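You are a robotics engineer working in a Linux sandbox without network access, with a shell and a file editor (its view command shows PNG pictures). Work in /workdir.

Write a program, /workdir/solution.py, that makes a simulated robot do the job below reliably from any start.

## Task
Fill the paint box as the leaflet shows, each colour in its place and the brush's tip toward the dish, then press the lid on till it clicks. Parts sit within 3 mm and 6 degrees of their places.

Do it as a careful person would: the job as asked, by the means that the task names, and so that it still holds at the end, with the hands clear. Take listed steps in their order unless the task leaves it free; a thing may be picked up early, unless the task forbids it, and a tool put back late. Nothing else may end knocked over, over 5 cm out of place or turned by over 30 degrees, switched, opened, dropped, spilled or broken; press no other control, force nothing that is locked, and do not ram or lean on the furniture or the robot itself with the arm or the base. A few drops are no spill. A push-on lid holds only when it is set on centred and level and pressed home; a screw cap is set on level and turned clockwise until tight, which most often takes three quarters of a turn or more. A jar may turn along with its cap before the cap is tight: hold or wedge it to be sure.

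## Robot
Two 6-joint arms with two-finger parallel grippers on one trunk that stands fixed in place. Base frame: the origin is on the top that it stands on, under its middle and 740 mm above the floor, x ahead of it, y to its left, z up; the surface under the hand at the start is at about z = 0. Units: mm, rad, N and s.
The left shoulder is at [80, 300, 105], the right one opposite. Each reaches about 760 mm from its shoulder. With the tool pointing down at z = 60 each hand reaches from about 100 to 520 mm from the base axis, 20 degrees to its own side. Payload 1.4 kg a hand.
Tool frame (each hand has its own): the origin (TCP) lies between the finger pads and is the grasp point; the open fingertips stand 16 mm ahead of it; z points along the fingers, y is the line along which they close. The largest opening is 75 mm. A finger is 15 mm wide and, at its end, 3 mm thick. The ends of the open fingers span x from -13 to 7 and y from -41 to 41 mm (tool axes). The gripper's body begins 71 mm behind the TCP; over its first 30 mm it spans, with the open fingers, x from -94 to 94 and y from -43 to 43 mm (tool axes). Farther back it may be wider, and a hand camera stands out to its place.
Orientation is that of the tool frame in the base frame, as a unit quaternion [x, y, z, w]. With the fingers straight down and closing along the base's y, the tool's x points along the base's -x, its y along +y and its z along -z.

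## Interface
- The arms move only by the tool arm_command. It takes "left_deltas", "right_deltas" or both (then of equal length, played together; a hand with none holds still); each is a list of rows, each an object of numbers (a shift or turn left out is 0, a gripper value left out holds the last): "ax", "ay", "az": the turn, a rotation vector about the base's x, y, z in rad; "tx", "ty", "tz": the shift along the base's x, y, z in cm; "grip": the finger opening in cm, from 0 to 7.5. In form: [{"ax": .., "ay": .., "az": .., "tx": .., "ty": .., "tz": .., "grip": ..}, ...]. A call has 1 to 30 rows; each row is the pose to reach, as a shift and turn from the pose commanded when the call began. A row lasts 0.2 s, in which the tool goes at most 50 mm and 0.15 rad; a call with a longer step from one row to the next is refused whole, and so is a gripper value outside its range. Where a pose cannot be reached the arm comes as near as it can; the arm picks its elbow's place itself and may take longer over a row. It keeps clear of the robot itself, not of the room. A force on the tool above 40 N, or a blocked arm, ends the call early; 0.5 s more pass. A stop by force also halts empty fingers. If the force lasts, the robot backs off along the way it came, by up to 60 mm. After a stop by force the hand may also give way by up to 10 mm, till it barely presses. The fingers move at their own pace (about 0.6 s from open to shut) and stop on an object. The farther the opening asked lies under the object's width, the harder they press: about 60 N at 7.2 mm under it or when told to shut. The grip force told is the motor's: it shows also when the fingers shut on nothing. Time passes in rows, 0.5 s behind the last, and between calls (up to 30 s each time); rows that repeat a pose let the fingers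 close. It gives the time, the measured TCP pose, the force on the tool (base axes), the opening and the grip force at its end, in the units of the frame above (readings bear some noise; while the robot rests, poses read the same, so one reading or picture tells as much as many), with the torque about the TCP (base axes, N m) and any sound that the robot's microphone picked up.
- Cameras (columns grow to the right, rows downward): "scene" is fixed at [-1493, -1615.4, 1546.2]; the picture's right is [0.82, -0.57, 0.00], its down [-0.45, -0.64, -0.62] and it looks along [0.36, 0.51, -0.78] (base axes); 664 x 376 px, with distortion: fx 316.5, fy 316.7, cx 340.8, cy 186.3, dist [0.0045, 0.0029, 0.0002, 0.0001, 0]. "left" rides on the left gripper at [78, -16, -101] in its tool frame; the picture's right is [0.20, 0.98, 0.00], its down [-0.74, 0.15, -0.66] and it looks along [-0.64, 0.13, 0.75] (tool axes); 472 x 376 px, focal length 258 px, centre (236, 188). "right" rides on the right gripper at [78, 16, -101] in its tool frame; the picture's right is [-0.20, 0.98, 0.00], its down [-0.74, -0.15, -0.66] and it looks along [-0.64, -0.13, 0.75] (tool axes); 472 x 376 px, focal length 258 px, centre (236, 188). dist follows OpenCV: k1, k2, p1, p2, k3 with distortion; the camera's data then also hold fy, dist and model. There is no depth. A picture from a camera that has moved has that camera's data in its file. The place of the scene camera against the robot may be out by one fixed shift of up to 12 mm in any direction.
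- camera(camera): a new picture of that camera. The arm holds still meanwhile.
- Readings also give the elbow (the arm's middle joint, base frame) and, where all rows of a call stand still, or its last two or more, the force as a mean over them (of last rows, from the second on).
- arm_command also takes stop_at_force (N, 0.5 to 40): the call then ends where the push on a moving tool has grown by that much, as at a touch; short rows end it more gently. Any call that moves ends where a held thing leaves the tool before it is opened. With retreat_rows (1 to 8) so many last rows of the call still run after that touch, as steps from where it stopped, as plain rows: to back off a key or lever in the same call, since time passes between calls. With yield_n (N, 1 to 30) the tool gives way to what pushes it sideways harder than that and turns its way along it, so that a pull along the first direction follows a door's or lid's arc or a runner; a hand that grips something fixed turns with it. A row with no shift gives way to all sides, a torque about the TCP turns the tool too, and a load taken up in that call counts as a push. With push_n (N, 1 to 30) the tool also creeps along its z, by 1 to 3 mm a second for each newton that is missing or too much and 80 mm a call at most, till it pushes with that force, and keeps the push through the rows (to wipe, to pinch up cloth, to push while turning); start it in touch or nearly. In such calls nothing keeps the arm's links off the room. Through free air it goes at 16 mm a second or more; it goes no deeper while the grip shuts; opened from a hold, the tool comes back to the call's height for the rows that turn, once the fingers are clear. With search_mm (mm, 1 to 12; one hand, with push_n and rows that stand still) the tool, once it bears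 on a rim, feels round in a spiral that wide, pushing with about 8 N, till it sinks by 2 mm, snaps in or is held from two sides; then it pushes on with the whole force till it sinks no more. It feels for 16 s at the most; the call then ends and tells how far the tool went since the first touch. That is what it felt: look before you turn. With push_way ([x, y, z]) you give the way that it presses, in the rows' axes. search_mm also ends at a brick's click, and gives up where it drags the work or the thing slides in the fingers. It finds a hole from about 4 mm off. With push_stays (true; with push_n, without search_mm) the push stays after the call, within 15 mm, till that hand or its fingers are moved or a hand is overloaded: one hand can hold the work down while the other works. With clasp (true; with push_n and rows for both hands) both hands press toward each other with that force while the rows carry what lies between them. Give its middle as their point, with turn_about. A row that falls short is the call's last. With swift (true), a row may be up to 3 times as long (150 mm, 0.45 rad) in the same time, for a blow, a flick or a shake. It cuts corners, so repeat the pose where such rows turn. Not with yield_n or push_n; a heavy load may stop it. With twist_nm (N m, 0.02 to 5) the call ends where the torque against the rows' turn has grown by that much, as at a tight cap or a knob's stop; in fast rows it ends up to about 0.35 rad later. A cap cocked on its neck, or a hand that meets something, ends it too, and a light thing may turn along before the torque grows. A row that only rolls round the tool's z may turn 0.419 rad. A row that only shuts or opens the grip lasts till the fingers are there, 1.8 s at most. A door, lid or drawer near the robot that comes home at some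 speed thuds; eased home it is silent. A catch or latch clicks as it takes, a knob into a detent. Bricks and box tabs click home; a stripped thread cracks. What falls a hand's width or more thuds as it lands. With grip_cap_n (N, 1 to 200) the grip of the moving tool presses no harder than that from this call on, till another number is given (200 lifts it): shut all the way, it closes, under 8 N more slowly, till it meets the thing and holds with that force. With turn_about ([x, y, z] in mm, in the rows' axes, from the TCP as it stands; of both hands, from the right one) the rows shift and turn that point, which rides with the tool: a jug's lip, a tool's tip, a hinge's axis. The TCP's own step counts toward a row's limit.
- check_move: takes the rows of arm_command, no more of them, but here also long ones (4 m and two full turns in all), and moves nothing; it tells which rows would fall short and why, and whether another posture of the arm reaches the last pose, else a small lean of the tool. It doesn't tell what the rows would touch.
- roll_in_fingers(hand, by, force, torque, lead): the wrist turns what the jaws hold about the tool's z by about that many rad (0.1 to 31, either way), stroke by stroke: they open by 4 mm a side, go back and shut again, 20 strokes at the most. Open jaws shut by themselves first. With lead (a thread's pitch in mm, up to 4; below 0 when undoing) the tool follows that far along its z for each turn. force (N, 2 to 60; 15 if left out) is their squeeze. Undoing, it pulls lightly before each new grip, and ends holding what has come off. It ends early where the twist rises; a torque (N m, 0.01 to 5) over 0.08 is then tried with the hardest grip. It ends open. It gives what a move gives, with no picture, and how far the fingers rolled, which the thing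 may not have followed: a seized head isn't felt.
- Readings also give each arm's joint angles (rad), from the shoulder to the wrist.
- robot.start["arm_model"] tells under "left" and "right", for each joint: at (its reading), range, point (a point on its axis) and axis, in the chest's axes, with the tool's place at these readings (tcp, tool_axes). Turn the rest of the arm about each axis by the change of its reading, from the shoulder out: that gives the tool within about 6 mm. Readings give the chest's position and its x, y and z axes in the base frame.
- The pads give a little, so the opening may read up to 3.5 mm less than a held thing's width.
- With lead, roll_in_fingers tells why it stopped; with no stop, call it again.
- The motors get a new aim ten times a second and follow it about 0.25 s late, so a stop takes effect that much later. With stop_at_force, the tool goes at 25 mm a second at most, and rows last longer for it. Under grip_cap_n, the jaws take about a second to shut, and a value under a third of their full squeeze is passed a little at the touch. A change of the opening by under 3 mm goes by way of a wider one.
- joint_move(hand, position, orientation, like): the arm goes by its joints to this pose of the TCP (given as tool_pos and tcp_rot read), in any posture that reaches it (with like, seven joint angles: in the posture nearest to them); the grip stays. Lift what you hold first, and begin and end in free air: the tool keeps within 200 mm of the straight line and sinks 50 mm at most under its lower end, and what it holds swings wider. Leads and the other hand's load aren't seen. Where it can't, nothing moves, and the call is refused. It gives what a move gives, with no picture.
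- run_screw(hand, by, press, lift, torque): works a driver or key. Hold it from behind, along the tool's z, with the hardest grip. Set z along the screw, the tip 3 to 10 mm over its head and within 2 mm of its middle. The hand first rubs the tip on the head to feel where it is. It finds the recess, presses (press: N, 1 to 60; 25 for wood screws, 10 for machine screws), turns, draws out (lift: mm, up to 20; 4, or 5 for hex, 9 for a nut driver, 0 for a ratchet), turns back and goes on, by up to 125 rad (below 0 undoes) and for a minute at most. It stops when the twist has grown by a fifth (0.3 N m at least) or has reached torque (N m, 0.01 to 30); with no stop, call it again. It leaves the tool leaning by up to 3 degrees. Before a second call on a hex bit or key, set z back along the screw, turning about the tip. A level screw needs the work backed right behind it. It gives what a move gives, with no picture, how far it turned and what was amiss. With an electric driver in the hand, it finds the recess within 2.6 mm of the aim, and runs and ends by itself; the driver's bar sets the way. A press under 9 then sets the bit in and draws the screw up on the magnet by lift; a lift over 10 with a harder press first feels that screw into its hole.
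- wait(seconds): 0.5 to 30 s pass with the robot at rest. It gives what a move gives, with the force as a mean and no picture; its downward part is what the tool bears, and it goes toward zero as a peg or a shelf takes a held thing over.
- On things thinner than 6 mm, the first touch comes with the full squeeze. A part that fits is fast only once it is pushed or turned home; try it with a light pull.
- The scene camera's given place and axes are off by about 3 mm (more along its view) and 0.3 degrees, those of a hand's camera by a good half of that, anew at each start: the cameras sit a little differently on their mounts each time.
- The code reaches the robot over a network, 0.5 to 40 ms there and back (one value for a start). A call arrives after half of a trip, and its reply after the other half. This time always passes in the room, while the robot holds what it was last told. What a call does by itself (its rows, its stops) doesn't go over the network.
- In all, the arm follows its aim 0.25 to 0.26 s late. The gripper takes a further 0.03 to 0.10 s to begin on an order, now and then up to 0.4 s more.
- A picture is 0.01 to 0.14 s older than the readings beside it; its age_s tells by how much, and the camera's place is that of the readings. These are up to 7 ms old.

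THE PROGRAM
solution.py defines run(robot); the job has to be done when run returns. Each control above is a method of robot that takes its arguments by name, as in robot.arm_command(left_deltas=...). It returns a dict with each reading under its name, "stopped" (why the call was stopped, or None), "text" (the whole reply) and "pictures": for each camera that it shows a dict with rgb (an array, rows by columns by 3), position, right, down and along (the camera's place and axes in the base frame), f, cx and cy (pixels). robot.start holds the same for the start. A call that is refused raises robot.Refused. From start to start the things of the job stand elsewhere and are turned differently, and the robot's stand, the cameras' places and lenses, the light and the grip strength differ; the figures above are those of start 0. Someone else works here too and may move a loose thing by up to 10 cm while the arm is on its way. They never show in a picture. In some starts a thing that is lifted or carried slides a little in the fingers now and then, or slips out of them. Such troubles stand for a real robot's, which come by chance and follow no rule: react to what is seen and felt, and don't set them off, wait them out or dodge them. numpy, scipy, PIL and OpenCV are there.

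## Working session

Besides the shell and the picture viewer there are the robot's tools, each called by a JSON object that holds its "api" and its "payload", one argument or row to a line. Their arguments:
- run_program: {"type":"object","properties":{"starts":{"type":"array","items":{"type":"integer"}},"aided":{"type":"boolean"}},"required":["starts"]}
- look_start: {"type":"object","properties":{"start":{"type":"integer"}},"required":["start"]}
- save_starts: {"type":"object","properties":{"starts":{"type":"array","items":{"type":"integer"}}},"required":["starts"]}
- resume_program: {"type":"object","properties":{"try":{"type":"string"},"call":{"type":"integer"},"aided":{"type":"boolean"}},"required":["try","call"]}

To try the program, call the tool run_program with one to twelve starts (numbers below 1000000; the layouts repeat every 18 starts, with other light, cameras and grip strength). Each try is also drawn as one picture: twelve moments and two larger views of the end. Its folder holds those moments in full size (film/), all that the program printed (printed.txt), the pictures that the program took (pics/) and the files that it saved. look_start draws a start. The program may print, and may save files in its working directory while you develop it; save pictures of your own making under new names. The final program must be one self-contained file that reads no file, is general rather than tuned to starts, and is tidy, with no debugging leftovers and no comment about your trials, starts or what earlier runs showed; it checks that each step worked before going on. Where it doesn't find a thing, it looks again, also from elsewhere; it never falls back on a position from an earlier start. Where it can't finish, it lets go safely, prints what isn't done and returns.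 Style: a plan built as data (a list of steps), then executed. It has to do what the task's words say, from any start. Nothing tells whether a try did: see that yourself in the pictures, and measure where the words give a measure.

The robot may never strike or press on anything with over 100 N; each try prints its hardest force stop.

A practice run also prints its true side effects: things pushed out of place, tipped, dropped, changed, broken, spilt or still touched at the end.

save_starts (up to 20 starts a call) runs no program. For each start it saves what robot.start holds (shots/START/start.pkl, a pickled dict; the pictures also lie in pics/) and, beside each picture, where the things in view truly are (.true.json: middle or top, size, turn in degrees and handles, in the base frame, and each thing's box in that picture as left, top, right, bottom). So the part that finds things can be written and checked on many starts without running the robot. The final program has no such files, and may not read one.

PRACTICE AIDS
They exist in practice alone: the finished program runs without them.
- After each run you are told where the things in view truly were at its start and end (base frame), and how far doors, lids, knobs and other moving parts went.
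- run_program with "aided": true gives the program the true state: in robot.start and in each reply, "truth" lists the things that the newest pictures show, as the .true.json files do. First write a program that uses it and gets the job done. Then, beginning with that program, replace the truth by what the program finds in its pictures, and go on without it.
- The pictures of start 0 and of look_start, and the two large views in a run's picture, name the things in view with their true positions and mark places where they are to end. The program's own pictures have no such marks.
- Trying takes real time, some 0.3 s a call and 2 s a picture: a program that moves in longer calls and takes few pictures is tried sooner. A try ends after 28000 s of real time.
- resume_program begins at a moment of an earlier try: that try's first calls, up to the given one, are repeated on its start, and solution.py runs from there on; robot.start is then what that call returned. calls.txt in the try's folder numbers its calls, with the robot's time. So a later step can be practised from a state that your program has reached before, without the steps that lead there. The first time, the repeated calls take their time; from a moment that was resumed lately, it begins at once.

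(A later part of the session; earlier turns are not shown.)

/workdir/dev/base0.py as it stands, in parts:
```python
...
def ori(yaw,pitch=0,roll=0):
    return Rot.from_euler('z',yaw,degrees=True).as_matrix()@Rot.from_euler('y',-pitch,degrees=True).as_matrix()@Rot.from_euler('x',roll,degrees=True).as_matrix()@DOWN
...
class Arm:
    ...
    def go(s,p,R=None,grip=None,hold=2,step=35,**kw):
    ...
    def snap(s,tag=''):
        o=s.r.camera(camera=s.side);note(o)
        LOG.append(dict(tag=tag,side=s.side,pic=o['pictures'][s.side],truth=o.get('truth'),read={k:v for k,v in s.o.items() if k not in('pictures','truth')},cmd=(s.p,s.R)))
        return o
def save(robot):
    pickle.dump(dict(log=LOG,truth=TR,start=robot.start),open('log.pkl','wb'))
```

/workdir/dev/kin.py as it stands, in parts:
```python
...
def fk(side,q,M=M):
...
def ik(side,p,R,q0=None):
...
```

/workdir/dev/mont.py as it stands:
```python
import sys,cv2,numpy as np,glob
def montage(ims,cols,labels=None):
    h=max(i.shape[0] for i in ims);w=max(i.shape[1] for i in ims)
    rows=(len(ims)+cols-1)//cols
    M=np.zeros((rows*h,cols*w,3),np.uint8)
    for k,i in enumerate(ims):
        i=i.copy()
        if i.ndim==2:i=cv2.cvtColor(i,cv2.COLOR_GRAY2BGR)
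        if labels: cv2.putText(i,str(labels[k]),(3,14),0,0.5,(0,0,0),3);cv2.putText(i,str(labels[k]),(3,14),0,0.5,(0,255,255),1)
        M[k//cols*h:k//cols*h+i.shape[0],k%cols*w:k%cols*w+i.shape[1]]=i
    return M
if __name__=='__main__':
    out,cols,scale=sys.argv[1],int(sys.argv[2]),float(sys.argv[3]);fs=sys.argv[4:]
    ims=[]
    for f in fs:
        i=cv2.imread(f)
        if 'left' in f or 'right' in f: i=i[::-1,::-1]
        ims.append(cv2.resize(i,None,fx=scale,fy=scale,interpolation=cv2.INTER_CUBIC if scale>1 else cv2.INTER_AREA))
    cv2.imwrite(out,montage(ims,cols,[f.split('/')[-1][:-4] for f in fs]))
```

```bash
cd /workdir; cat dev/base0.py > solution.py; cat >> solution.py <<'EOF'
def run(robot):
    L=Arm(robot,'left');Rr=Arm(robot,'right')
    def base(a): return np.array([60,300 if a.side=='left' else -300,0.])
    def over(a,phi,r,z,g):
        sg=1 if a.side=='left' else -1
        R=ori(phi+sg*100,-55)
        cam=base(a)+[r*np.cos(np.radians(phi)),r*np.sin(np.radians(phi)),z]
        a.go(cam-R@a.cam,R,grip=g);a.snap('over')
    def close(a,p,yaw,z,g,tag,mod=180):
        p=np.array([p[0],p[1],z],float);d=p-base(a);phi=np.degrees(np.arctan2(d[1],d[0]))
        if np.hypot(d[0],d[1])>445 or np.hypot(d[0],d[1])<170: return
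        yaw=(yaw-phi+mod/2)%mod-mod/2+phi
        a.go([a.p[0],a.p[1],max(a.p[2],75)],hold=0)
        a.go([p[0],p[1],max(75,z)],ori(yaw),hold=0,grip=g)
        a.go(p,ori(yaw),grip=g);a.snap(tag)
    Rr.go((300,-380,150),ori(-20,0),hold=0)
    for phi in (-25,0,25,50): over(Rr,phi,260,350,0)
    Rr.go((300,-380,150),ori(-20,0),hold=0)
    if 'paint box leaflet' in TR:
        c=np.array(TR['paint box leaflet']['centre'])
    else: c=np.array([620,120,133.])
    c[0]-=25
    n=np.array([-.87,0,.5]);up=np.array([.5,0,.87])
    L.go((380,280,240),ori(0,45),hold=0,grip=0)
    R=ori(-10,38);L.go(c+n*250+up*50+[0,-30,0]-R@L.cam,R);L.snap('leaf')
    L.go((330,280,200),ori(0,10),hold=0)
    for phi in (50,25,0,-25,-50): over(L,phi,260,350,0)
    L.go((300,200,150),ori(0,0),grip=75);L.snap('mid')
    b=TR['paint box'];c=np.array(b['centre']);u=np.array([np.cos(np.radians(b['yaw'])),np.sin(np.radians(b['yaw'])),0])
    close(L,c,b['yaw']+90,110,75,'box');close(L,c,b['yaw'],90,40,'box')
    for s in(-90,0,90): close(L,c+u*s,b['yaw'],50,30,'box')
    for name,dy,z,g in(('pan rail',0,50,40),('paint box lid',0,70,75),('paint brush',0,60,25)):
        if name in TR: t=TR[name];close(L,t['centre'],t['yaw']+dy,z,g,name)
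    for a in(L,Rr):
        for name,t in list(TR.items()):
            if (name.endswith('paint pan') or 'dish' in name) and (t['centre'][1]>50)==(a is L):
                close(a,t['centre'],t['yaw'],55,55 if 'dish' in name else 35,name)
        a.go([a.p[0],a.p[1],120],hold=0)
        a.go(base(a)+[250,0,150],ori(0))
    save(robot)
EOF
```

```text
(no output)
```

{"api": "run_program", "payload": {
  "starts": [0,1,2],
  "aided": true
}}

```text
start 0: the program ran to its end; ended at 95 s after 90 calls; force stops 2, the hardest at 46 N; side effects: none; picture: runs/006_start0/film.png
truly, at the start (base frame, mm): paint box middle [194.0, 157.0, 5.0], turned 171.0 degrees; pan rail middle [373.0, 118.0, 4.0], turned -79.0 degrees; brown paint pan middle [404.0, -136.0, 6.0], turned -139.0 degrees; black paint pan middle [565.0, 306.0, 6.0], turned -53.0 degrees; paint brush middle [423.0, 347.0, 13.0], turned -84.0 degrees; paint box lid middle [455.0, 120.0, 10.0], turned -87.0 degrees; grey paint pan middle [326.0, 340.0, 10.0], turned -83.0 degrees; brush rest middle [421.0, 369.0, 6.0], turned -84.0 degrees; paint pan tray middle [299.0, 390.0, 6.0], turned -90.0 degrees; paint pan tray middle [200.0, -96.0, 6.0], turned -90.0 degrees; paint box leaflet middle [607.0, 33.0, 133.0], turned -91.0 degrees
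truly, at the end (base frame, mm): paint box middle [194.0, 157.0, 5.0], turned 171.0 degrees; pan rail middle [373.0, 118.0, 4.0], turned -79.0 degrees; orange paint pan middle [345.0, -119.0, 6.0], turned -154.0 degrees; blue paint pan middle [481.0, 405.0, 6.0], turned 77.0 degrees; green paint pan middle [224.0, -232.0, 6.0], turned -5.0 degrees; brown paint pan middle [404.0, -136.0, 6.0], turned -139.0 degrees; black paint pan middle [565.0, 306.0, 6.0], turned -53.0 degrees; mixing dish middle [433.0, -52.0, 6.0], turned -105.0 degrees; paint box lid middle [471.0, 115.0, 10.0], turned -86.0 degrees; paint pan tray middle [299.0, 390.0, 6.0], turned -90.0 degrees; paint pan tray middle [200.0, -96.0, 6.0], turned -90.0 degrees; paint box leaflet middle [630.0, 38.0, 133.0], turned -97.0 degrees
STOPPED clock: 83.3
left_tool_pos: [345.3, 219.7, 125.1]
left_tcp_rot: [0.656, 0.668, 0.268, 0.229]
left_wrist_force: [0.2, 0.5, 0.1]
left_wrist_torque: [0.02, 0.01, 0.02]
left_finger_gap: 35.0
left_finger_force: 0.1
left_joint angles: [0.646, -0.333, 0.0, 2.321, 0.574, 2.028, -1.045]
left_elbow: [4.3, 340.3, 353.6]
right_tool_pos: [359.2, -234.3, 25.6]
right_tcp_rot: [0.749, -0.53, 0.293, -0.268]
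right_wrist_force: [-0.2, 0.5, 0.9]
right_wrist_torque: [0.04, 0.04, 0.02]
right_finger_gap: 34.8
right_finger_force: 0.0
right_joint angles: [0.504, -0.234, 0.0, 2.82, -0.227, 1.843, -1.518]
right_elbow: [23.0, -320.9, 360.4]
right joints allow a turn about the tool's z of: [3.84, -0.524]
chest position: [0.0, 0.1, 105.0]
chest axes: [[1.0, 0.0001, 0.0], [-0.0001, 1.0, 0.0], [0.0, 0.0, 1.0]]
stops so far: 1, the hardest at 46 N
stopped in row 9 (right hand): the force on the tool passed its limit at 46 N (the readings are from after the stop); the commanded pose is now the measured one
STOPPED clock: 84.2
left_tool_pos: [345.4, 220.0, 125.1]
left_tcp_rot: [0.655, 0.668, 0.268, 0.229]
left_wrist_force: [1.8, 0.0, -1.0]
left_mean force: [-0.22, -0.09, -0.11]
left_wrist_torque: [0.01, 0.01, 0.03]
left_finger_gap: 35.0
left_finger_force: 0.1
left_joint angles: [0.644, -0.333, 0.0, 2.321, 0.574, 2.028, -1.045]
left_elbow: [4.3, 340.3, 353.6]
right_tool_pos: [360.6, -234.4, 26.0]
right_tcp_rot: [0.747, -0.529, 0.301, -0.267]
right_wrist_force: [-0.2, 0.8, -0.6]
right_mean force: [-16.58, 0.27, 16.87]
right_wrist_torque: [0.0, -0.02, -0.01]
right_finger_gap: 34.8
right_finger_force: 0.1
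right_joint angles: [0.511, -0.22, 0.0, 2.822, -0.248, 1.862, -1.518]
right_elbow: [28.7, -319.5, 361.6]
right joints allow a turn about the tool's z of: [3.84, -0.524]
chest position: [0.0, 0.1, 105.0]
chest axes: [[1.0, 0.0, 0.0], [0.0, 1.0, 0.0], [0.0, 0.0, 1.0]]
stops so far: 2, the hardest at 46 N
stopped in row 3 (right hand): the force on the tool passed its limit at 40 N (the readings are from after the stop); the commanded pose is now the measured one

start 1: the program ran to its end; ended at 93 s after 90 calls; force stops 0; side effects: none; picture: runs/006_start1/film.png
truly, at the start (base frame, mm): paint box middle [262.0, 144.0, 5.0], turned -83.0 degrees; pan rail middle [372.0, 140.0, 4.0], turned -89.0 degrees; red paint pan middle [324.0, 376.0, 10.0], turned 173.0 degrees; blue paint pan middle [411.0, 316.0, 6.0], turned 104.0 degrees; teal paint pan middle [383.0, 273.0, 6.0], turned -64.0 degrees; brown paint pan middle [432.0, 133.0, 6.0], turned -34.0 degrees; black paint pan middle [463.0, 510.0, 6.0], turned 86.0 degrees; paint brush middle [472.0, 362.0, 13.0], turned -89.0 degrees; paint box lid middle [497.0, 99.0, 10.0], turned -87.0 degrees; brush rest middle [472.0, 384.0, 6.0], turned -89.0 degrees; paint pan tray middle [277.0, 378.0, 6.0], turned -90.0 degrees; paint pan tray middle [299.0, -100.0, 6.0], turned -90.0 degrees; paint box leaflet middle [643.0, 145.0, 133.0], turned -90.0 degrees
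truly, at the end (base frame, mm): paint box middle [265.0, 142.0, 5.0], turned -83.0 degrees; pan rail middle [372.0, 140.0, 4.0], turned -89.0 degrees; orange paint pan middle [140.0, 3.0, 6.0], turned -82.0 degrees; pink paint pan middle [158.0, 84.0, 6.0], turned 13.0 degrees; green paint pan middle [171.0, 228.0, 6.0], turned -106.0 degrees; mixing dish middle [426.0, 10.0, 6.0], turned -25.0 degrees; paint box lid middle [497.0, 99.0, 10.0], turned -87.0 degrees; paint pan tray middle [299.0, -100.0, 6.0], turned -90.0 degrees; paint pan tray middle [277.0, 378.0, 6.0], turned -90.0 degrees; paint box leaflet middle [643.0, 145.0, 133.0], turned -90.0 degrees

start 2: the program ran to its end; ended at 101 s after 86 calls; force stops 0; side effects: none; picture: runs/006_start2/film.png
truly, at the start (base frame, mm): paint box middle [234.0, 186.0, 5.0], turned 6.0 degrees; pan rail middle [500.0, 357.0, 4.0], turned -89.0 degrees; mixing dish middle [380.0, 107.0, 6.0], turned -72.0 degrees; paint brush middle [421.0, 332.0, 13.0], turned -90.0 degrees; paint box lid middle [468.0, 88.0, 10.0], turned 80.0 degrees; brush rest middle [421.0, 354.0, 6.0], turned -90.0 degrees; grey paint pan middle [326.0, 340.0, 10.0], turned -83.0 degrees; paint pan tray middle [299.0, 390.0, 6.0], turned -90.0 degrees; paint pan tray middle [299.0, -100.0, 6.0], turned -90.0 degrees; paint box leaflet middle [634.0, 92.0, 133.0], turned -91.0 degrees
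truly, at the end (base frame, mm): paint box middle [235.0, 186.0, 5.0], turned 6.0 degrees; pan rail middle [500.0, 357.0, 4.0], turned -89.0 degrees; yellow paint pan middle [195.0, 260.0, 6.0], turned -3.0 degrees; teal paint pan middle [304.0, 263.0, 6.0], turned -149.0 degrees; black paint pan middle [255.0, 264.0, 6.0], turned -136.0 degrees; mixing dish middle [383.0, 96.0, 6.0], turned -51.0 degrees; paint brush middle [421.0, 332.0, 13.0], turned -90.0 degrees; paint box lid middle [468.0, 88.0, 10.0], turned 80.0 degrees; grey paint pan middle [326.0, 340.0, 10.0], turned -83.0 degrees; paint pan tray middle [299.0, 390.0, 6.0], turned -90.0 degrees; brush rest middle [421.0, 354.0, 6.0], turned -90.0 degrees; paint pan tray middle [299.0, -100.0, 6.0], turned -90.0 degrees; paint box leaflet middle [634.0, 92.0, 133.0], turned -91.0 degrees
```

```bash
cd /workdir; cat > /tmp/a.py <<'EOF'
import sys;sys.path.insert(0,'/workdir/dev')
from kin import *
np.set_printoptions(precision=2,suppress=True,linewidth=150)
for s in (0,2):
  d=pickle.load(open(f'runs/006_start{s}/log.pkl','rb'))
  for e in d['log']:
    sd=e['side'];r=e['read'];p,R=e['cmd']
    q,err=ik(sd,p,R)
    print(sd[0],e['tag'][:8],p.round(),(r[sd+'_tool_pos']-p).round(),np.degrees((Rot.from_quat(r[sd+'_tcp_rot'])*Rot.from_matrix(R).inv()).magnitude()).round(),np.array(r[sd+'_joint angles'])[[0,1,3,4,5,6]],round(err))
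EOF
python3 /tmp/a.py; python3 dev/mont.py /tmp/m.png 4 1 $(ls runs/006_start1/pics/*t.png | sed -n '3,18p')
```

```text
r over [ 304. -370.  228.] [ -6. -10. -70.] 100.0 [-0.42  0.15  1.55  1.51  1.46  0.14] 19
r over [ 311. -260.  228.] [ -2. -10. -70.] 99.0 [0.01 0.16 1.55 1.52 1.45 0.14] 19
r over [ 270. -158.  228.] [ -1. -10. -70.] 99.0 [0.45 0.15 1.56 1.52 1.44 0.15] 19
r over [190. -82. 228.] [ -4.  -9. -70.] 98.0 [0.9  0.14 1.58 1.52 1.43 0.17] 19
l leaf [514.  -3. 270.] [-27.  59.  -2.] 3.0 [0.58 0.7  0.35 1.42 1.83 0.34] 35
l over [252. 466. 228.] [ 32. -87. -35.] 125.0 [-0.49 -0.01  1.57  1.51  1.36  0.  ] 19
l over [304. 370. 228.] [ 31. -87. -36.] 124.0 [-0.07  0.14  1.41  1.52  1.35  0.  ] 19
l over [311. 260. 228.] [ 25.  23. -36.] 104.0 [-0.07  0.14  1.41  1.52  1.35  0.  ] 19
l over [270. 158. 228.] [ 32.  21. -38.] 103.0 [ 0.33  0.13  1.43  1.52  1.34 -0.02] 19
l over [190.  82. 228.] [ 30.  17. -37.] 103.0 [ 0.75  0.08  1.48  1.52  1.34 -0.04] 19
l mid [300. 200. 150.] [ 24.  16. -35.] 104.0 [ 0.66 -0.46  2.44  0.56  1.94 -1.15] 0
l box [194. 157. 110.] [86. 41. -6.] 62.0 [ 0.37 -0.85  2.65  0.66  1.25 -2.04] 0
l box [194. 157.  90.] [ 76.  40. -18.] 61.0 [ 0.94  0.02  2.2   0.96  2.28 -0.03] 0
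l box [283. 143.  50.] [80. 37. -8.] 61.0 [ 0.74  0.29  2.01  0.69  2.28 -0.26] 0
l box [194. 157.  50.] [ 80.  40. -10.] 61.0 [ 0.92  0.09  2.26  0.81  2.28 -0.03] 0
l pan rail [373. 118.  50.] [86. 38.  4.] 63.0 [ 0.42  0.08  2.33 -0.04  1.5  -1.73] 0
l paint br [423. 347.  60.] [ 64. -29.  -2.] 105.0 [0.2  0.96 0.84 1.49 2.27 0.2 ] 0
l grey pai [326. 340.  55.] [ 64. -24. -10.] 105.0 [0.25 0.6  1.55 1.24 2.27 0.3 ] 0
l purple p [221.  83.  55.] [ 66. -25. -10.] 104.0 [ 1.01 -0.22  2.61  0.03  1.68 -1.51] 0
l red pain [229. 265.  55.] [ 63. -31. -12.] 106.0 [ 0.79 -0.13  2.47  0.56  2.24 -0.43] 0
l teal pai [375. 545.  55.] [ 36. -84.  -8.] 97.0 [-0.47 -0.03  2.44  0.08  1.24 -2.04] 0
l blue pai [481. 405.  55.] [ 31. -83.   5.] 98.0 [ 0.2   0.97  0.83  1.37  2.3  -0.02] 0
r brown pa [ 404. -136.   55.] [-43. -98. -29.] 82.0 [ 0.51 -0.22  2.82 -0.25  1.86 -1.52] 0
r orange p [ 345. -119.   55.] [-42. -97. -27.] 81.0 [ 0.86 -0.24  2.75  0.12  2.22 -0.98] 0
r pink pai [ 226. -153.   55.] [-17. -85. -10.] 79.0 [ 1.35 -0.65  2.81  0.78  2.35 -0.47] 0
r green pa [ 224. -232.   55.] [-16. -12.  -7.] 111.0 [ 1.34 -0.65  2.81  0.81  2.36 -0.46] 0
r over [ 304. -370.  228.] [ -6. -10. -71.] 99.0 [-0.43  0.16  1.55  1.51  1.45  0.15] 19
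r over [ 311. -260.  228.] [ -4. -10. -70.] 97.0 [0.   0.15 1.56 1.52 1.44 0.16] 19
r over [ 270. -158.  228.] [ -3.  -8. -70.] 97.0 [0.45 0.15 1.56 1.52 1.43 0.17] 19
r over [190. -82. 228.] [ -4. -10. -69.] 97.0 [0.89 0.14 1.58 1.52 1.42 0.18] 19
l leaf [541.  56. 270.] [-27.  42.  -5.] 3.0 [0.46 0.73 0.32 1.41 1.76 0.24] 29
l over [252. 466. 228.] [  29. -102.  -32.] 126.0 [-0.44 -0.04  1.58  1.52  1.36  0.04] 19
l over [304. 370. 228.] [ 25. -92. -32.] 123.0 [-0.06  0.11  1.44  1.52  1.35  0.04] 19
l over [311. 260. 228.] [ 22. -49. -34.] 113.0 [0.18 0.18 1.36 1.52 1.35 0.04] 19
l over [270. 158. 228.] [ 29. -24. -34.] 109.0 [0.47 0.19 1.34 1.52 1.34 0.01] 19
l over [190.  82. 228.] [ 31. -25. -33.] 109.0 [ 0.86  0.19  1.34  1.52  1.33 -0.05] 19
l mid [300. 200. 150.] [ 31. -32. -40.] 109.0 [ 0.83 -0.27  2.34  0.54  2.04 -1.12] 0
l box [234. 186. 110.] [ 65. -25. -15.] 79.0 [ 0.53 -0.68  2.65  0.47  1.35 -2.04] 0
l box [234. 186.  90.] [ 56. -22. -23.] 79.0 [ 0.96  0.17  2.06  0.96  2.27 -0.12] 0
l box [234. 186.  50.] [ 59. -25. -17.] 79.0 [ 0.96  0.26  2.1   0.84  2.27 -0.12] 0
l box [324. 195.  50.] [ 61. -25. -14.] 78.0 [ 0.73  0.38  1.93  0.68  2.28 -0.4 ] 0
l pan rail [500. 357.  50.] [-18. -92.  -9.] 113.0 [0.33 0.99 0.89 1.45 2.27 0.11] 0
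l paint br [421. 332.  60.] [-20. -91. -21.] 113.0 [0.45 0.73 1.39 1.33 2.25 0.25] 0
l mixing d [380. 107.  55.] [-17. -77. -14.] 99.0 [ 0.73  0.05  2.41 -0.01  1.34 -2.04] 0
l grey pai [326. 340.  55.] [-16. -74. -12.] 99.0 [0.4  0.53 1.71 1.39 2.12 0.61] 0
l teal pai [304. 263.  55.] [-19. -77. -18.] 97.0 [ 0.92  0.17  2.2   0.82  2.27 -0.1 ] 0
l green pa [124.  97.  55.] [ -6. -62. -17.] 89.0 [ 1.36 -0.59  2.85  0.19  1.34 -2.04] 0
l black pa [255. 264.  55.] [ -4. -65. -13.] 90.0 [0.9  0.28 2.07 1.15 2.21 0.36] 0
r pink pai [ 272. -251.   55.] [  9. -73. -17.] 59.0 [-0.23 -1.07  3.01  0.44  1.18 -2.04] 0
r orange p [224.  28.  55.] [  25. -140.  -10.] 77.0 [1.11 0.59 1.66 1.43 2.26 0.67] 0
r brown pa [ 160. -136.   55.] [ 53. -62.  11.] 52.0 [ 1.28 -1.23  2.92  0.72  2.09 -1.13] 0
```

View /tmp/m.png

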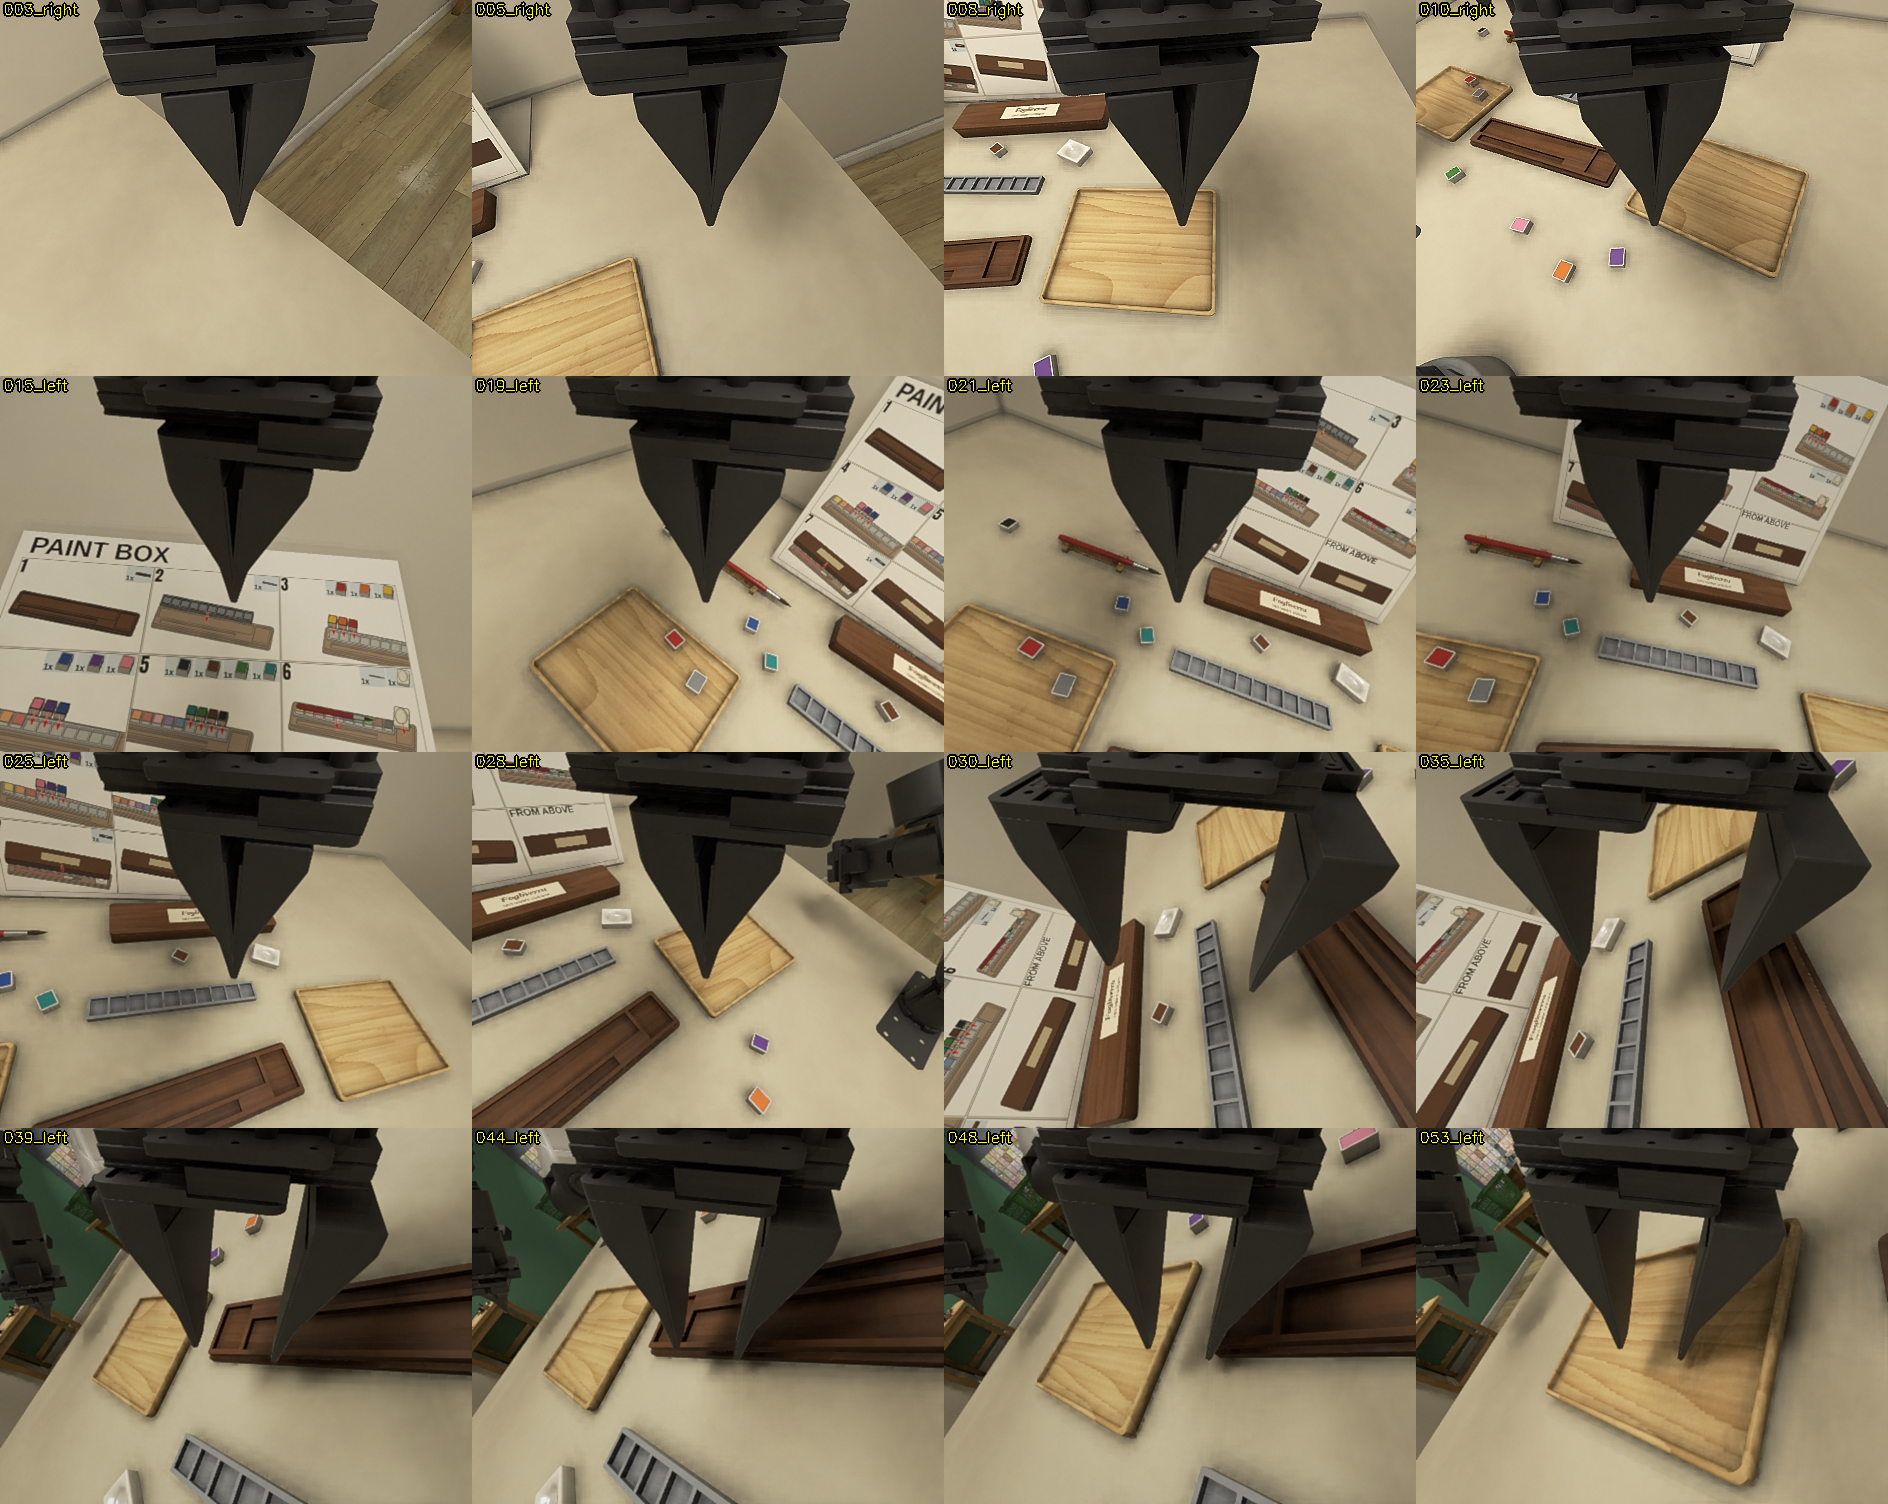

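```bash
cd /workdir; cat > /tmp/a.py <<'EOF'
import sys;sys.path.insert(0,'/workdir/dev')
from kin import *
np.set_printoptions(precision=2,suppress=True,linewidth=150)
d=pickle.load(open(f'runs/006_start0/log.pkl','rb'))
E=[]
for e in d['log']:
    sd=e['side'];r=e['read']
    p,R=fk(sd,r[sd+'_joint angles'])
    Rr=Rot.from_quat(r[sd+'_tcp_rot']).as_matrix();pc=e['pic']
    E.append(np.r_[p-r[sd+'_tool_pos'],np.degrees(Rot.from_matrix(R@Rr.T).as_rotvec()),(Rr.T@(pc['position']-r[sd+'_tool_pos']))*[1,1 if sd=='left' else -1,1],Rr.T@pc['along']*[1,1 if sd=='left' else -1,1],Rr.T@pc['right']*[1 if sd=='left' else -1,1,1]])
np.set_printoptions(precision=4)
print(np.mean(E,0),np.std(E,0))
for i in (0,4): r=d['log'][i]['read'];print(r['text'].split('chest axes')[1],r['stopped'],list(r)[-8:])
EOF
python3 /tmp/a.py
```

```text
[  -0.0306   -0.0498    0.061     0.0134    0.0088    0.0045   77.6605  -15.9697 -100.717    -0.6427    0.1334    0.7544    0.2028    0.9792
   -0.0006] [0.2306 0.2397 0.2357 0.0739 0.0684 0.0627 0.5151 0.3843 0.3995 0.0008 0.001  0.0007 0.001  0.0002 0.0007]
: [[1.0, 0.0, 0.0], [0.0, 1.0, 0.0], [0.0, 0.0, 1.0]] None ['right_finger_gap', 'right_finger_force', 'right_joint angles', 'right_elbow', 'right hand out of reach, approached as far as the arm can', "right joints allow a turn about the tool's z of", 'chest position', 'chest axes']
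: [[1.0, 0.0, 0.0], [0.0, 1.0, 0.0], [0.0, 0.0, 1.0]] None ['right_wrist_torque', 'right_finger_gap', 'right_finger_force', 'right_joint angles', 'right_elbow', "left joints allow a turn about the tool's z of", 'chest position', 'chest axes']
```

```bash
cd /workdir; grep -h "out of reach" runs/006_start0/printed.txt | head -2; python3 - <<'EOF'
import pickle
d=pickle.load(open(f'runs/006_start0/log.pkl','rb'))
print([l for l in d['log'][0]['read']['text'].split('\n') if 'reach' in l])
EOF
cat > dev/base1.py <<'EOF'
import numpy as np, pickle, cv2
from scipy.spatial.transform import Rotation as Rot
DOWN=np.diag([-1.,1,-1]);J=[0,1,3,4,5,6]
def rot(v): return cv2.Rodrigues(np.asarray(v,float))[0]
def rotvec(R): return Rot.from_matrix(R).as_rotvec()
def pose(p=(0,0,0),R=np.eye(3)):
    T=np.eye(4);T[:3,:3]=R;T[:3,3]=p;return T
def ori(yaw,pitch=0,roll=0):
    y,p,r=np.radians([yaw,pitch,roll]);return rot([0,0,y])@rot([0,-p,0])@rot([r,0,0])@DOWN
class Chain:
    def __init__(s,start,side):
        m=start['arm_model'][side];c=np.array([0,0,105.])
        s.at=np.array(m['at'])[J];s.lo,s.hi=np.array(m['range'])[J].T
        s.pt=np.array(m['point'])[J]+c;a=np.array(m['axis'])[J];s.ax=a/np.linalg.norm(a,axis=1)[:,None]
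        s.tool=pose(np.array(m['tcp'])+c,Rot.from_matrix(np.array(m['tool_axes']).T).as_matrix())
    def fk(s,q,jac=False):
        T=np.eye(4);A=[];P=[]
        for a,p,d in zip(s.ax,s.pt,q-s.at):
            A.append(T[:3,:3]@a);P.append(T[:3,:3]@p+T[:3,3])
            R=rot(a*d);T=T@pose(p-R@p,R)
        T=T@s.tool
        if not jac: return T
        A=np.array(A);return T,np.c_[np.cross(A,T[:3,3]-P),A].T
    def ik(s,T,q,margin=0.0):
        W=np.array([1,1,1,200,200,200.])
        for _ in range(40):
            F,Jc=s.fk(q,True);e=W*np.r_[T[:3,3]-F[:3,3],rotvec(T[:3,:3]@F[:3,:3].T)]
            if np.linalg.norm(e)<0.01: break
            Jc=Jc*W[:,None];d=np.linalg.solve(Jc.T@Jc+25*np.eye(6),Jc.T@e)
            q=np.clip(q+d*min(1,0.4/np.abs(d).max()),s.lo+margin,s.hi-margin)
        return q,np.linalg.norm(e)
LOG=[];TR={};MOV=[]
def note(o):
    for t in o.get('truth',[]): TR[t['name']+('R' if 'tray' in t['name'] and t['centre'][1]<150 else '')]=t
class Arm:
    def __init__(s,robot,side):
        s.r=robot;s.side=side;s.o=robot.start;note(robot.start);s.c=Chain(robot.start,side)
        s.cam=np.array([78,-16 if side=='left' else 16,-101.])
        s.q=s.c.at.copy();s.T=s.c.fk(s.q);s.base=s.c.pt[0]*[1,1,0]
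    def read(s): return np.array(s.o[s.side+'_joint angles'])[J]
    def play(s,Ts,grip=None,**kw):
        rows=[]
        for T in Ts:
            t=(T[:3,3]-s.T[:3,3])/10;a=rotvec(T[:3,:3]@s.T[:3,:3].T)
            row=dict(tx=t[0],ty=t[1],tz=t[2],ax=a[0],ay=a[1],az=a[2])
            if grip is not None: row['grip']=grip/10
            rows.append({k:float(v) for k,v in row.items()})
        o=s.o=s.r.arm_command(**{s.side+'_deltas':rows},**kw)
        s.T=Ts[-1]
        ex=[l for l in o['text'].split('\n') if 'reach' in l or 'stop' in l or 'sound' in l or 'heard' in l]
        if ex: print('NOTE',ex)
        if 'now the measured' in o['text'] or 'out of reach' in o['text']: s.T=s.c.fk(s.read())
        s.q=s.c.ik(s.T,s.read())[0]
        MOV.append(dict(side=s.side,qc=s.q.copy(),q=s.read(),read={k:v for k,v in o.items() if k not in('pictures','truth')}))
        return o
    def goq(s,q,grip=None,hold=1,**kw):
        n=1
        while True:
            Ts=[s.c.fk(s.q+(q-s.q)*i/n) for i in range(n+1)]
            if all(np.linalg.norm(a[:3,3]-b[:3,3])<40 and np.linalg.norm(rotvec(a[:3,:3]@b[:3,:3].T))<.14 for a,b in zip(Ts,Ts[1:])): break
            n+=1
        Ts=Ts[1:]+[Ts[-1]]*hold
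        for i in range(0,len(Ts),20): o=s.play(Ts[i:i+20],grip,**kw)
        return o
    def go(s,p,R=None,**kw):
        q,e=s.c.ik(pose(p,s.T[:3,:3] if R is None else R),s.q,0.02)
        if e>1: print('unreachable',np.round(p),round(e));return None
        return s.goq(q,**kw)
    def snap(s,tag=''):
        o=s.r.camera(camera=s.side);note(o)
        LOG.append(dict(tag=tag,side=s.side,pic=o['pictures'][s.side],truth=o.get('truth'),read={k:v for k,v in s.o.items() if k not in('pictures','truth')},qc=s.q.copy(),nmov=len(MOV)))
        return o
def save(robot):
    pickle.dump(dict(log=LOG,truth=TR,mov=MOV,start=robot.start),open('log.pkl','wb'))
EOF
cat > /tmp/a.py <<'EOF'
import sys;sys.path.insert(0,'/workdir/dev')
from base1 import *
np.set_printoptions(precision=2,suppress=True,linewidth=150)
st=pickle.load(open('shots/0/start.pkl','rb'))
for side,sg in(('left',1),('right',-1)):
  c=Chain(st,side)
  for rel,pi,z in((100,-55,350),(90,-55,350),(80,-55,350),(80,-45,350),(80,-40,330),(75,-30,300),(-80,-45,350)):
    R=ori(sg*rel,pi);cam=np.array([320,300*sg,z])
    print(side,rel,pi,z,c.ik(pose(cam-R@[78,-16*sg,-101],R),c.at,0.02))
EOF
python3 /tmp/a.py
```

```text
['right hand out of reach, approached as far as the arm can: row 3 (row 3: joint 4 at its end (1 is at the shoulder); short by 5.0 mm and 0.087 rad)']
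left 100 -55 350 (array([-0.49,  0.04,  1.81,  1.52,  0.68,  1.05]), np.float64(46.674149949548664))
left 90 -55 350 (array([-0.47,  0.18,  1.66,  1.52,  0.75,  0.85]), np.float64(94.82201086039109))
left 80 -55 350 (array([-0.44,  0.31,  1.45,  1.52,  0.84,  0.69]), np.float64(149.01305187438402))
left 80 -45 350 (array([-0.46,  0.29,  1.37,  1.52,  0.97,  0.76]), np.float64(141.54573391821143))
left 80 -40 330 (array([-0.47,  0.26,  1.48,  1.52,  1.03,  0.79]), np.float64(102.01408337817769))
left 75 -30 300 (array([-0.46,  0.26,  1.51,  1.52,  1.18,  0.78]), np.float64(63.669299981772745))
left -80 -45 350 (array([ 0.4 ,  0.39,  1.22,  1.52,  2.2 , -0.83]), np.float64(141.29442637770933))
right 100 -55 350 (array([-0.49,  0.04,  1.81,  1.52,  0.68,  1.05]), np.float64(46.64839965069004))
right 90 -55 350 (array([-0.47,  0.18,  1.66,  1.52,  0.75,  0.85]), np.float64(94.77106564927078))
right 80 -55 350 (array([-0.44,  0.31,  1.45,  1.52,  0.84,  0.69]), np.float64(148.9277350265117))
right 80 -45 350 (array([-0.46,  0.29,  1.37,  1.52,  0.97,  0.76]), np.float64(141.4692139780043))
right 80 -40 330 (array([-0.47,  0.26,  1.48,  1.52,  1.03,  0.79]), np.float64(101.96500871196567))
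right 75 -30 300 (array([-0.46,  0.26,  1.51,  1.52,  1.18,  0.78]), np.float64(63.64208836038354))
right -80 -45 350 (array([ 0.4 ,  0.39,  1.22,  1.52,  2.2 , -0.83]), np.float64(141.19893152987393))
```

```bash
cd /workdir; cat > /tmp/a.py <<'EOF'
import sys;sys.path.insert(0,'/workdir/dev')
from base1 import *
np.set_printoptions(precision=2,suppress=True,linewidth=150)
st=pickle.load(open('shots/0/start.pkl','rb'))
c=Chain(st,'left')
for q in ([0,0,1.85,1.29,0.65,1.6],[0,-.1,1.95,1.29,0.65,1.8],[0,-.1,1.9,1.2,0.75,1.85]):
    T=c.fk(np.array(q));p,R=T[:3,3],T[:3,:3];print(q,p,p+R@[78,-16,-101],R@[-.64,.13,.75],R@[-.74,.15,-.66])
EOF
python3 /tmp/a.py
cat dev/base1.py > solution.py; cat >> solution.py <<'EOF'
def run(robot):
    L=Arm(robot,'left');Rr=Arm(robot,'right')
    def close(a,p,yaw,z,g,tag,mod=180):
        p=np.array([p[0],p[1],z],float);d=p-a.base;phi=np.degrees(np.arctan2(d[1],d[0]))
        if np.hypot(d[0],d[1])>440 or np.hypot(d[0],d[1])<170: return
        yaw=(yaw-phi+mod/2)%mod-mod/2+phi
        if a.c.ik(pose([p[0],p[1],max(75,z)],ori(yaw)),a.q,.02)[1]>1: return
        if a.T[2,3]<70:a.go([a.T[0,3],a.T[1,3],75],hold=0)
        a.go([p[0],p[1],max(75,z)],ori(yaw),hold=0,grip=g)
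        a.go(p,ori(yaw),grip=g);a.snap(tag)
    PARK=np.array([-.6,-.3,2.0,1.4,1.57,0])
    L.goq(PARK,grip=0)
    for j in (-.8,-.35,.1,.55): Rr.goq(np.array([j,-.1,1.9,1.25,.7,1.8]),grip=0);Rr.snap('over')
    Rr.goq(PARK)
    for j in (-1.3,-.9,-.45,0,.45): L.goq(np.array([j,-.1,1.9,1.25,.7,1.8]));L.snap('over')
    c=np.array(TR['paint box leaflet']['centre']);c[0]-=25
    n=np.array([-.87,0,.5]);up=np.array([.5,0,.87])
    L.go((380,280,240),ori(0,45),hold=0,grip=0)
    R=ori(-22,35);L.go(c+n*270+up*10+[0,30,0]-R@L.cam,R);L.snap('leaf')
    L.go((330,280,200),ori(0,20),hold=0)
    L.go((300,200,150),ori(0,0),grip=75);L.snap('mid')
    b=TR['paint box'];c=np.array(b['centre']);u=np.array([np.cos(np.radians(b['yaw'])),np.sin(np.radians(b['yaw'])),0])
    close(L,c,b['yaw']+90,110,75,'box');close(L,c,b['yaw'],90,40,'box')
    for s in(-90,0,90): close(L,c+u*s,b['yaw'],50,30,'box')
    for s in(-80,80): close(L,c+u*s,b['yaw']+90,50,75,'box')
    for name,dy,z,g in(('pan rail',0,50,40),('pan rail',90,50,75),('paint box lid',0,70,75),('paint brush',0,60,25),('paint brush',90,60,75)):
        if name in TR: t=TR[name];close(L,t['centre'],t['yaw']+dy,z,g,name)
    for a in(L,Rr):
        for name,t in list(TR.items()):
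            if (name.endswith('paint pan') or 'dish' in name) and (t['centre'][1]>30)==(a is L):
                close(a,t['centre'],t['yaw'],55,55 if 'dish' in name else 35,name)
        a.go([a.T[0,3],a.T[1,3],80],hold=0)
        a.goq(PARK)
    save(robot)
EOF
```

```text
[0, 0, 1.85, 1.29, 0.65, 1.6] [333.57 141.07 219.61] [351.62 174.59 342.45] [-0.15 -0.21 -0.96] [-0.17  0.97 -0.19]
[0, -0.1, 1.95, 1.29, 0.65, 1.8] [315.93 141.76 217.39] [349.02 178.41 336.15] [-0.27 -0.24 -0.93] [-0.31  0.94 -0.15]
[0, -0.1, 1.9, 1.2, 0.75, 1.85] [339.96 149.56 217.4 ] [359.44 175.38 341.88] [-0.17 -0.15 -0.97] [-0.34  0.94 -0.09]
```

{"api": "run_program", "payload": {
  "starts": [0,1],
  "aided": true
}}

```text
start 0: the program ran to its end; ended at 112 s after 99 calls; force stops 0; side effects: none; picture: runs/007_start0/film.png
truly, at the start (base frame, mm): paint box middle [194.0, 157.0, 5.0], turned 171.0 degrees; pan rail middle [373.0, 118.0, 4.0], turned -79.0 degrees; brown paint pan middle [404.0, -136.0, 6.0], turned -139.0 degrees; black paint pan middle [565.0, 306.0, 6.0], turned -53.0 degrees; paint brush middle [423.0, 347.0, 13.0], turned -84.0 degrees; paint box lid middle [455.0, 120.0, 10.0], turned -87.0 degrees; grey paint pan middle [326.0, 340.0, 10.0], turned -83.0 degrees; brush rest middle [421.0, 369.0, 6.0], turned -84.0 degrees; paint pan tray middle [299.0, 390.0, 6.0], turned -90.0 degrees; paint pan tray middle [200.0, -96.0, 6.0], turned -90.0 degrees; paint box leaflet middle [607.0, 33.0, 133.0], turned -91.0 degrees
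truly, at the end (base frame, mm): paint box middle [194.0, 157.0, 5.0], turned 171.0 degrees; pan rail middle [373.0, 118.0, 4.0], turned -79.0 degrees; blue paint pan middle [481.0, 405.0, 6.0], turned 77.0 degrees; teal paint pan middle [465.0, 502.0, 6.0], turned -6.0 degrees; paint brush middle [423.0, 347.0, 13.0], turned -84.0 degrees; paint box lid middle [455.0, 120.0, 10.0], turned -87.0 degrees; paint pan tray middle [299.0, 390.0, 6.0], turned -90.0 degrees; brush rest middle [421.0, 369.0, 6.0], turned -84.0 degrees; paint pan tray middle [200.0, -96.0, 6.0], turned -90.0 degrees

start 1: the program ran to its end; ended at 116 s after 104 calls; force stops 0; side effects: none; picture: runs/007_start1/film.png
truly, at the start (base frame, mm): paint box middle [262.0, 144.0, 5.0], turned -83.0 degrees; pan rail middle [372.0, 140.0, 4.0], turned -89.0 degrees; red paint pan middle [324.0, 376.0, 10.0], turned 173.0 degrees; blue paint pan middle [411.0, 316.0, 6.0], turned 104.0 degrees; teal paint pan middle [383.0, 273.0, 6.0], turned -64.0 degrees; brown paint pan middle [432.0, 133.0, 6.0], turned -34.0 degrees; black paint pan middle [463.0, 510.0, 6.0], turned 86.0 degrees; paint brush middle [472.0, 362.0, 13.0], turned -89.0 degrees; paint box lid middle [497.0, 99.0, 10.0], turned -87.0 degrees; brush rest middle [472.0, 384.0, 6.0], turned -89.0 degrees; paint pan tray middle [277.0, 378.0, 6.0], turned -90.0 degrees; paint pan tray middle [299.0, -100.0, 6.0], turned -90.0 degrees; paint box leaflet middle [643.0, 145.0, 133.0], turned -90.0 degrees
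truly, at the end (base frame, mm): paint box middle [262.0, 144.0, 5.0], turned -83.0 degrees; pan rail middle [372.0, 140.0, 4.0], turned -89.0 degrees; orange paint pan middle [140.0, 3.0, 6.0], turned -82.0 degrees; red paint pan middle [324.0, 376.0, 10.0], turned 173.0 degrees; pink paint pan middle [158.0, 84.0, 6.0], turned 13.0 degrees; purple paint pan middle [179.0, -40.0, 6.0], turned -61.0 degrees; blue paint pan middle [411.0, 316.0, 6.0], turned 104.0 degrees; teal paint pan middle [383.0, 273.0, 6.0], turned -64.0 degrees; green paint pan middle [171.0, 228.0, 6.0], turned -106.0 degrees; mixing dish middle [426.0, 10.0, 6.0], turned -25.0 degrees; paint brush middle [472.0, 362.0, 13.0], turned -89.0 degrees; paint box lid middle [497.0, 99.0, 10.0], turned -87.0 degrees; paint pan tray middle [277.0, 378.0, 6.0], turned -90.0 degrees; grey paint pan middle [304.0, 328.0, 10.0], turned -83.0 degrees; brush rest middle [472.0, 384.0, 6.0], turned -89.0 degrees; paint pan tray middle [299.0, -100.0, 6.0], turned -90.0 degrees
```

```bash
cd /workdir; python3 dev/mont.py /tmp/m.png 4 1 $(ls runs/007_start0/pics/*t.png | sed -n '3,22p')
```

```text
(no output)
```

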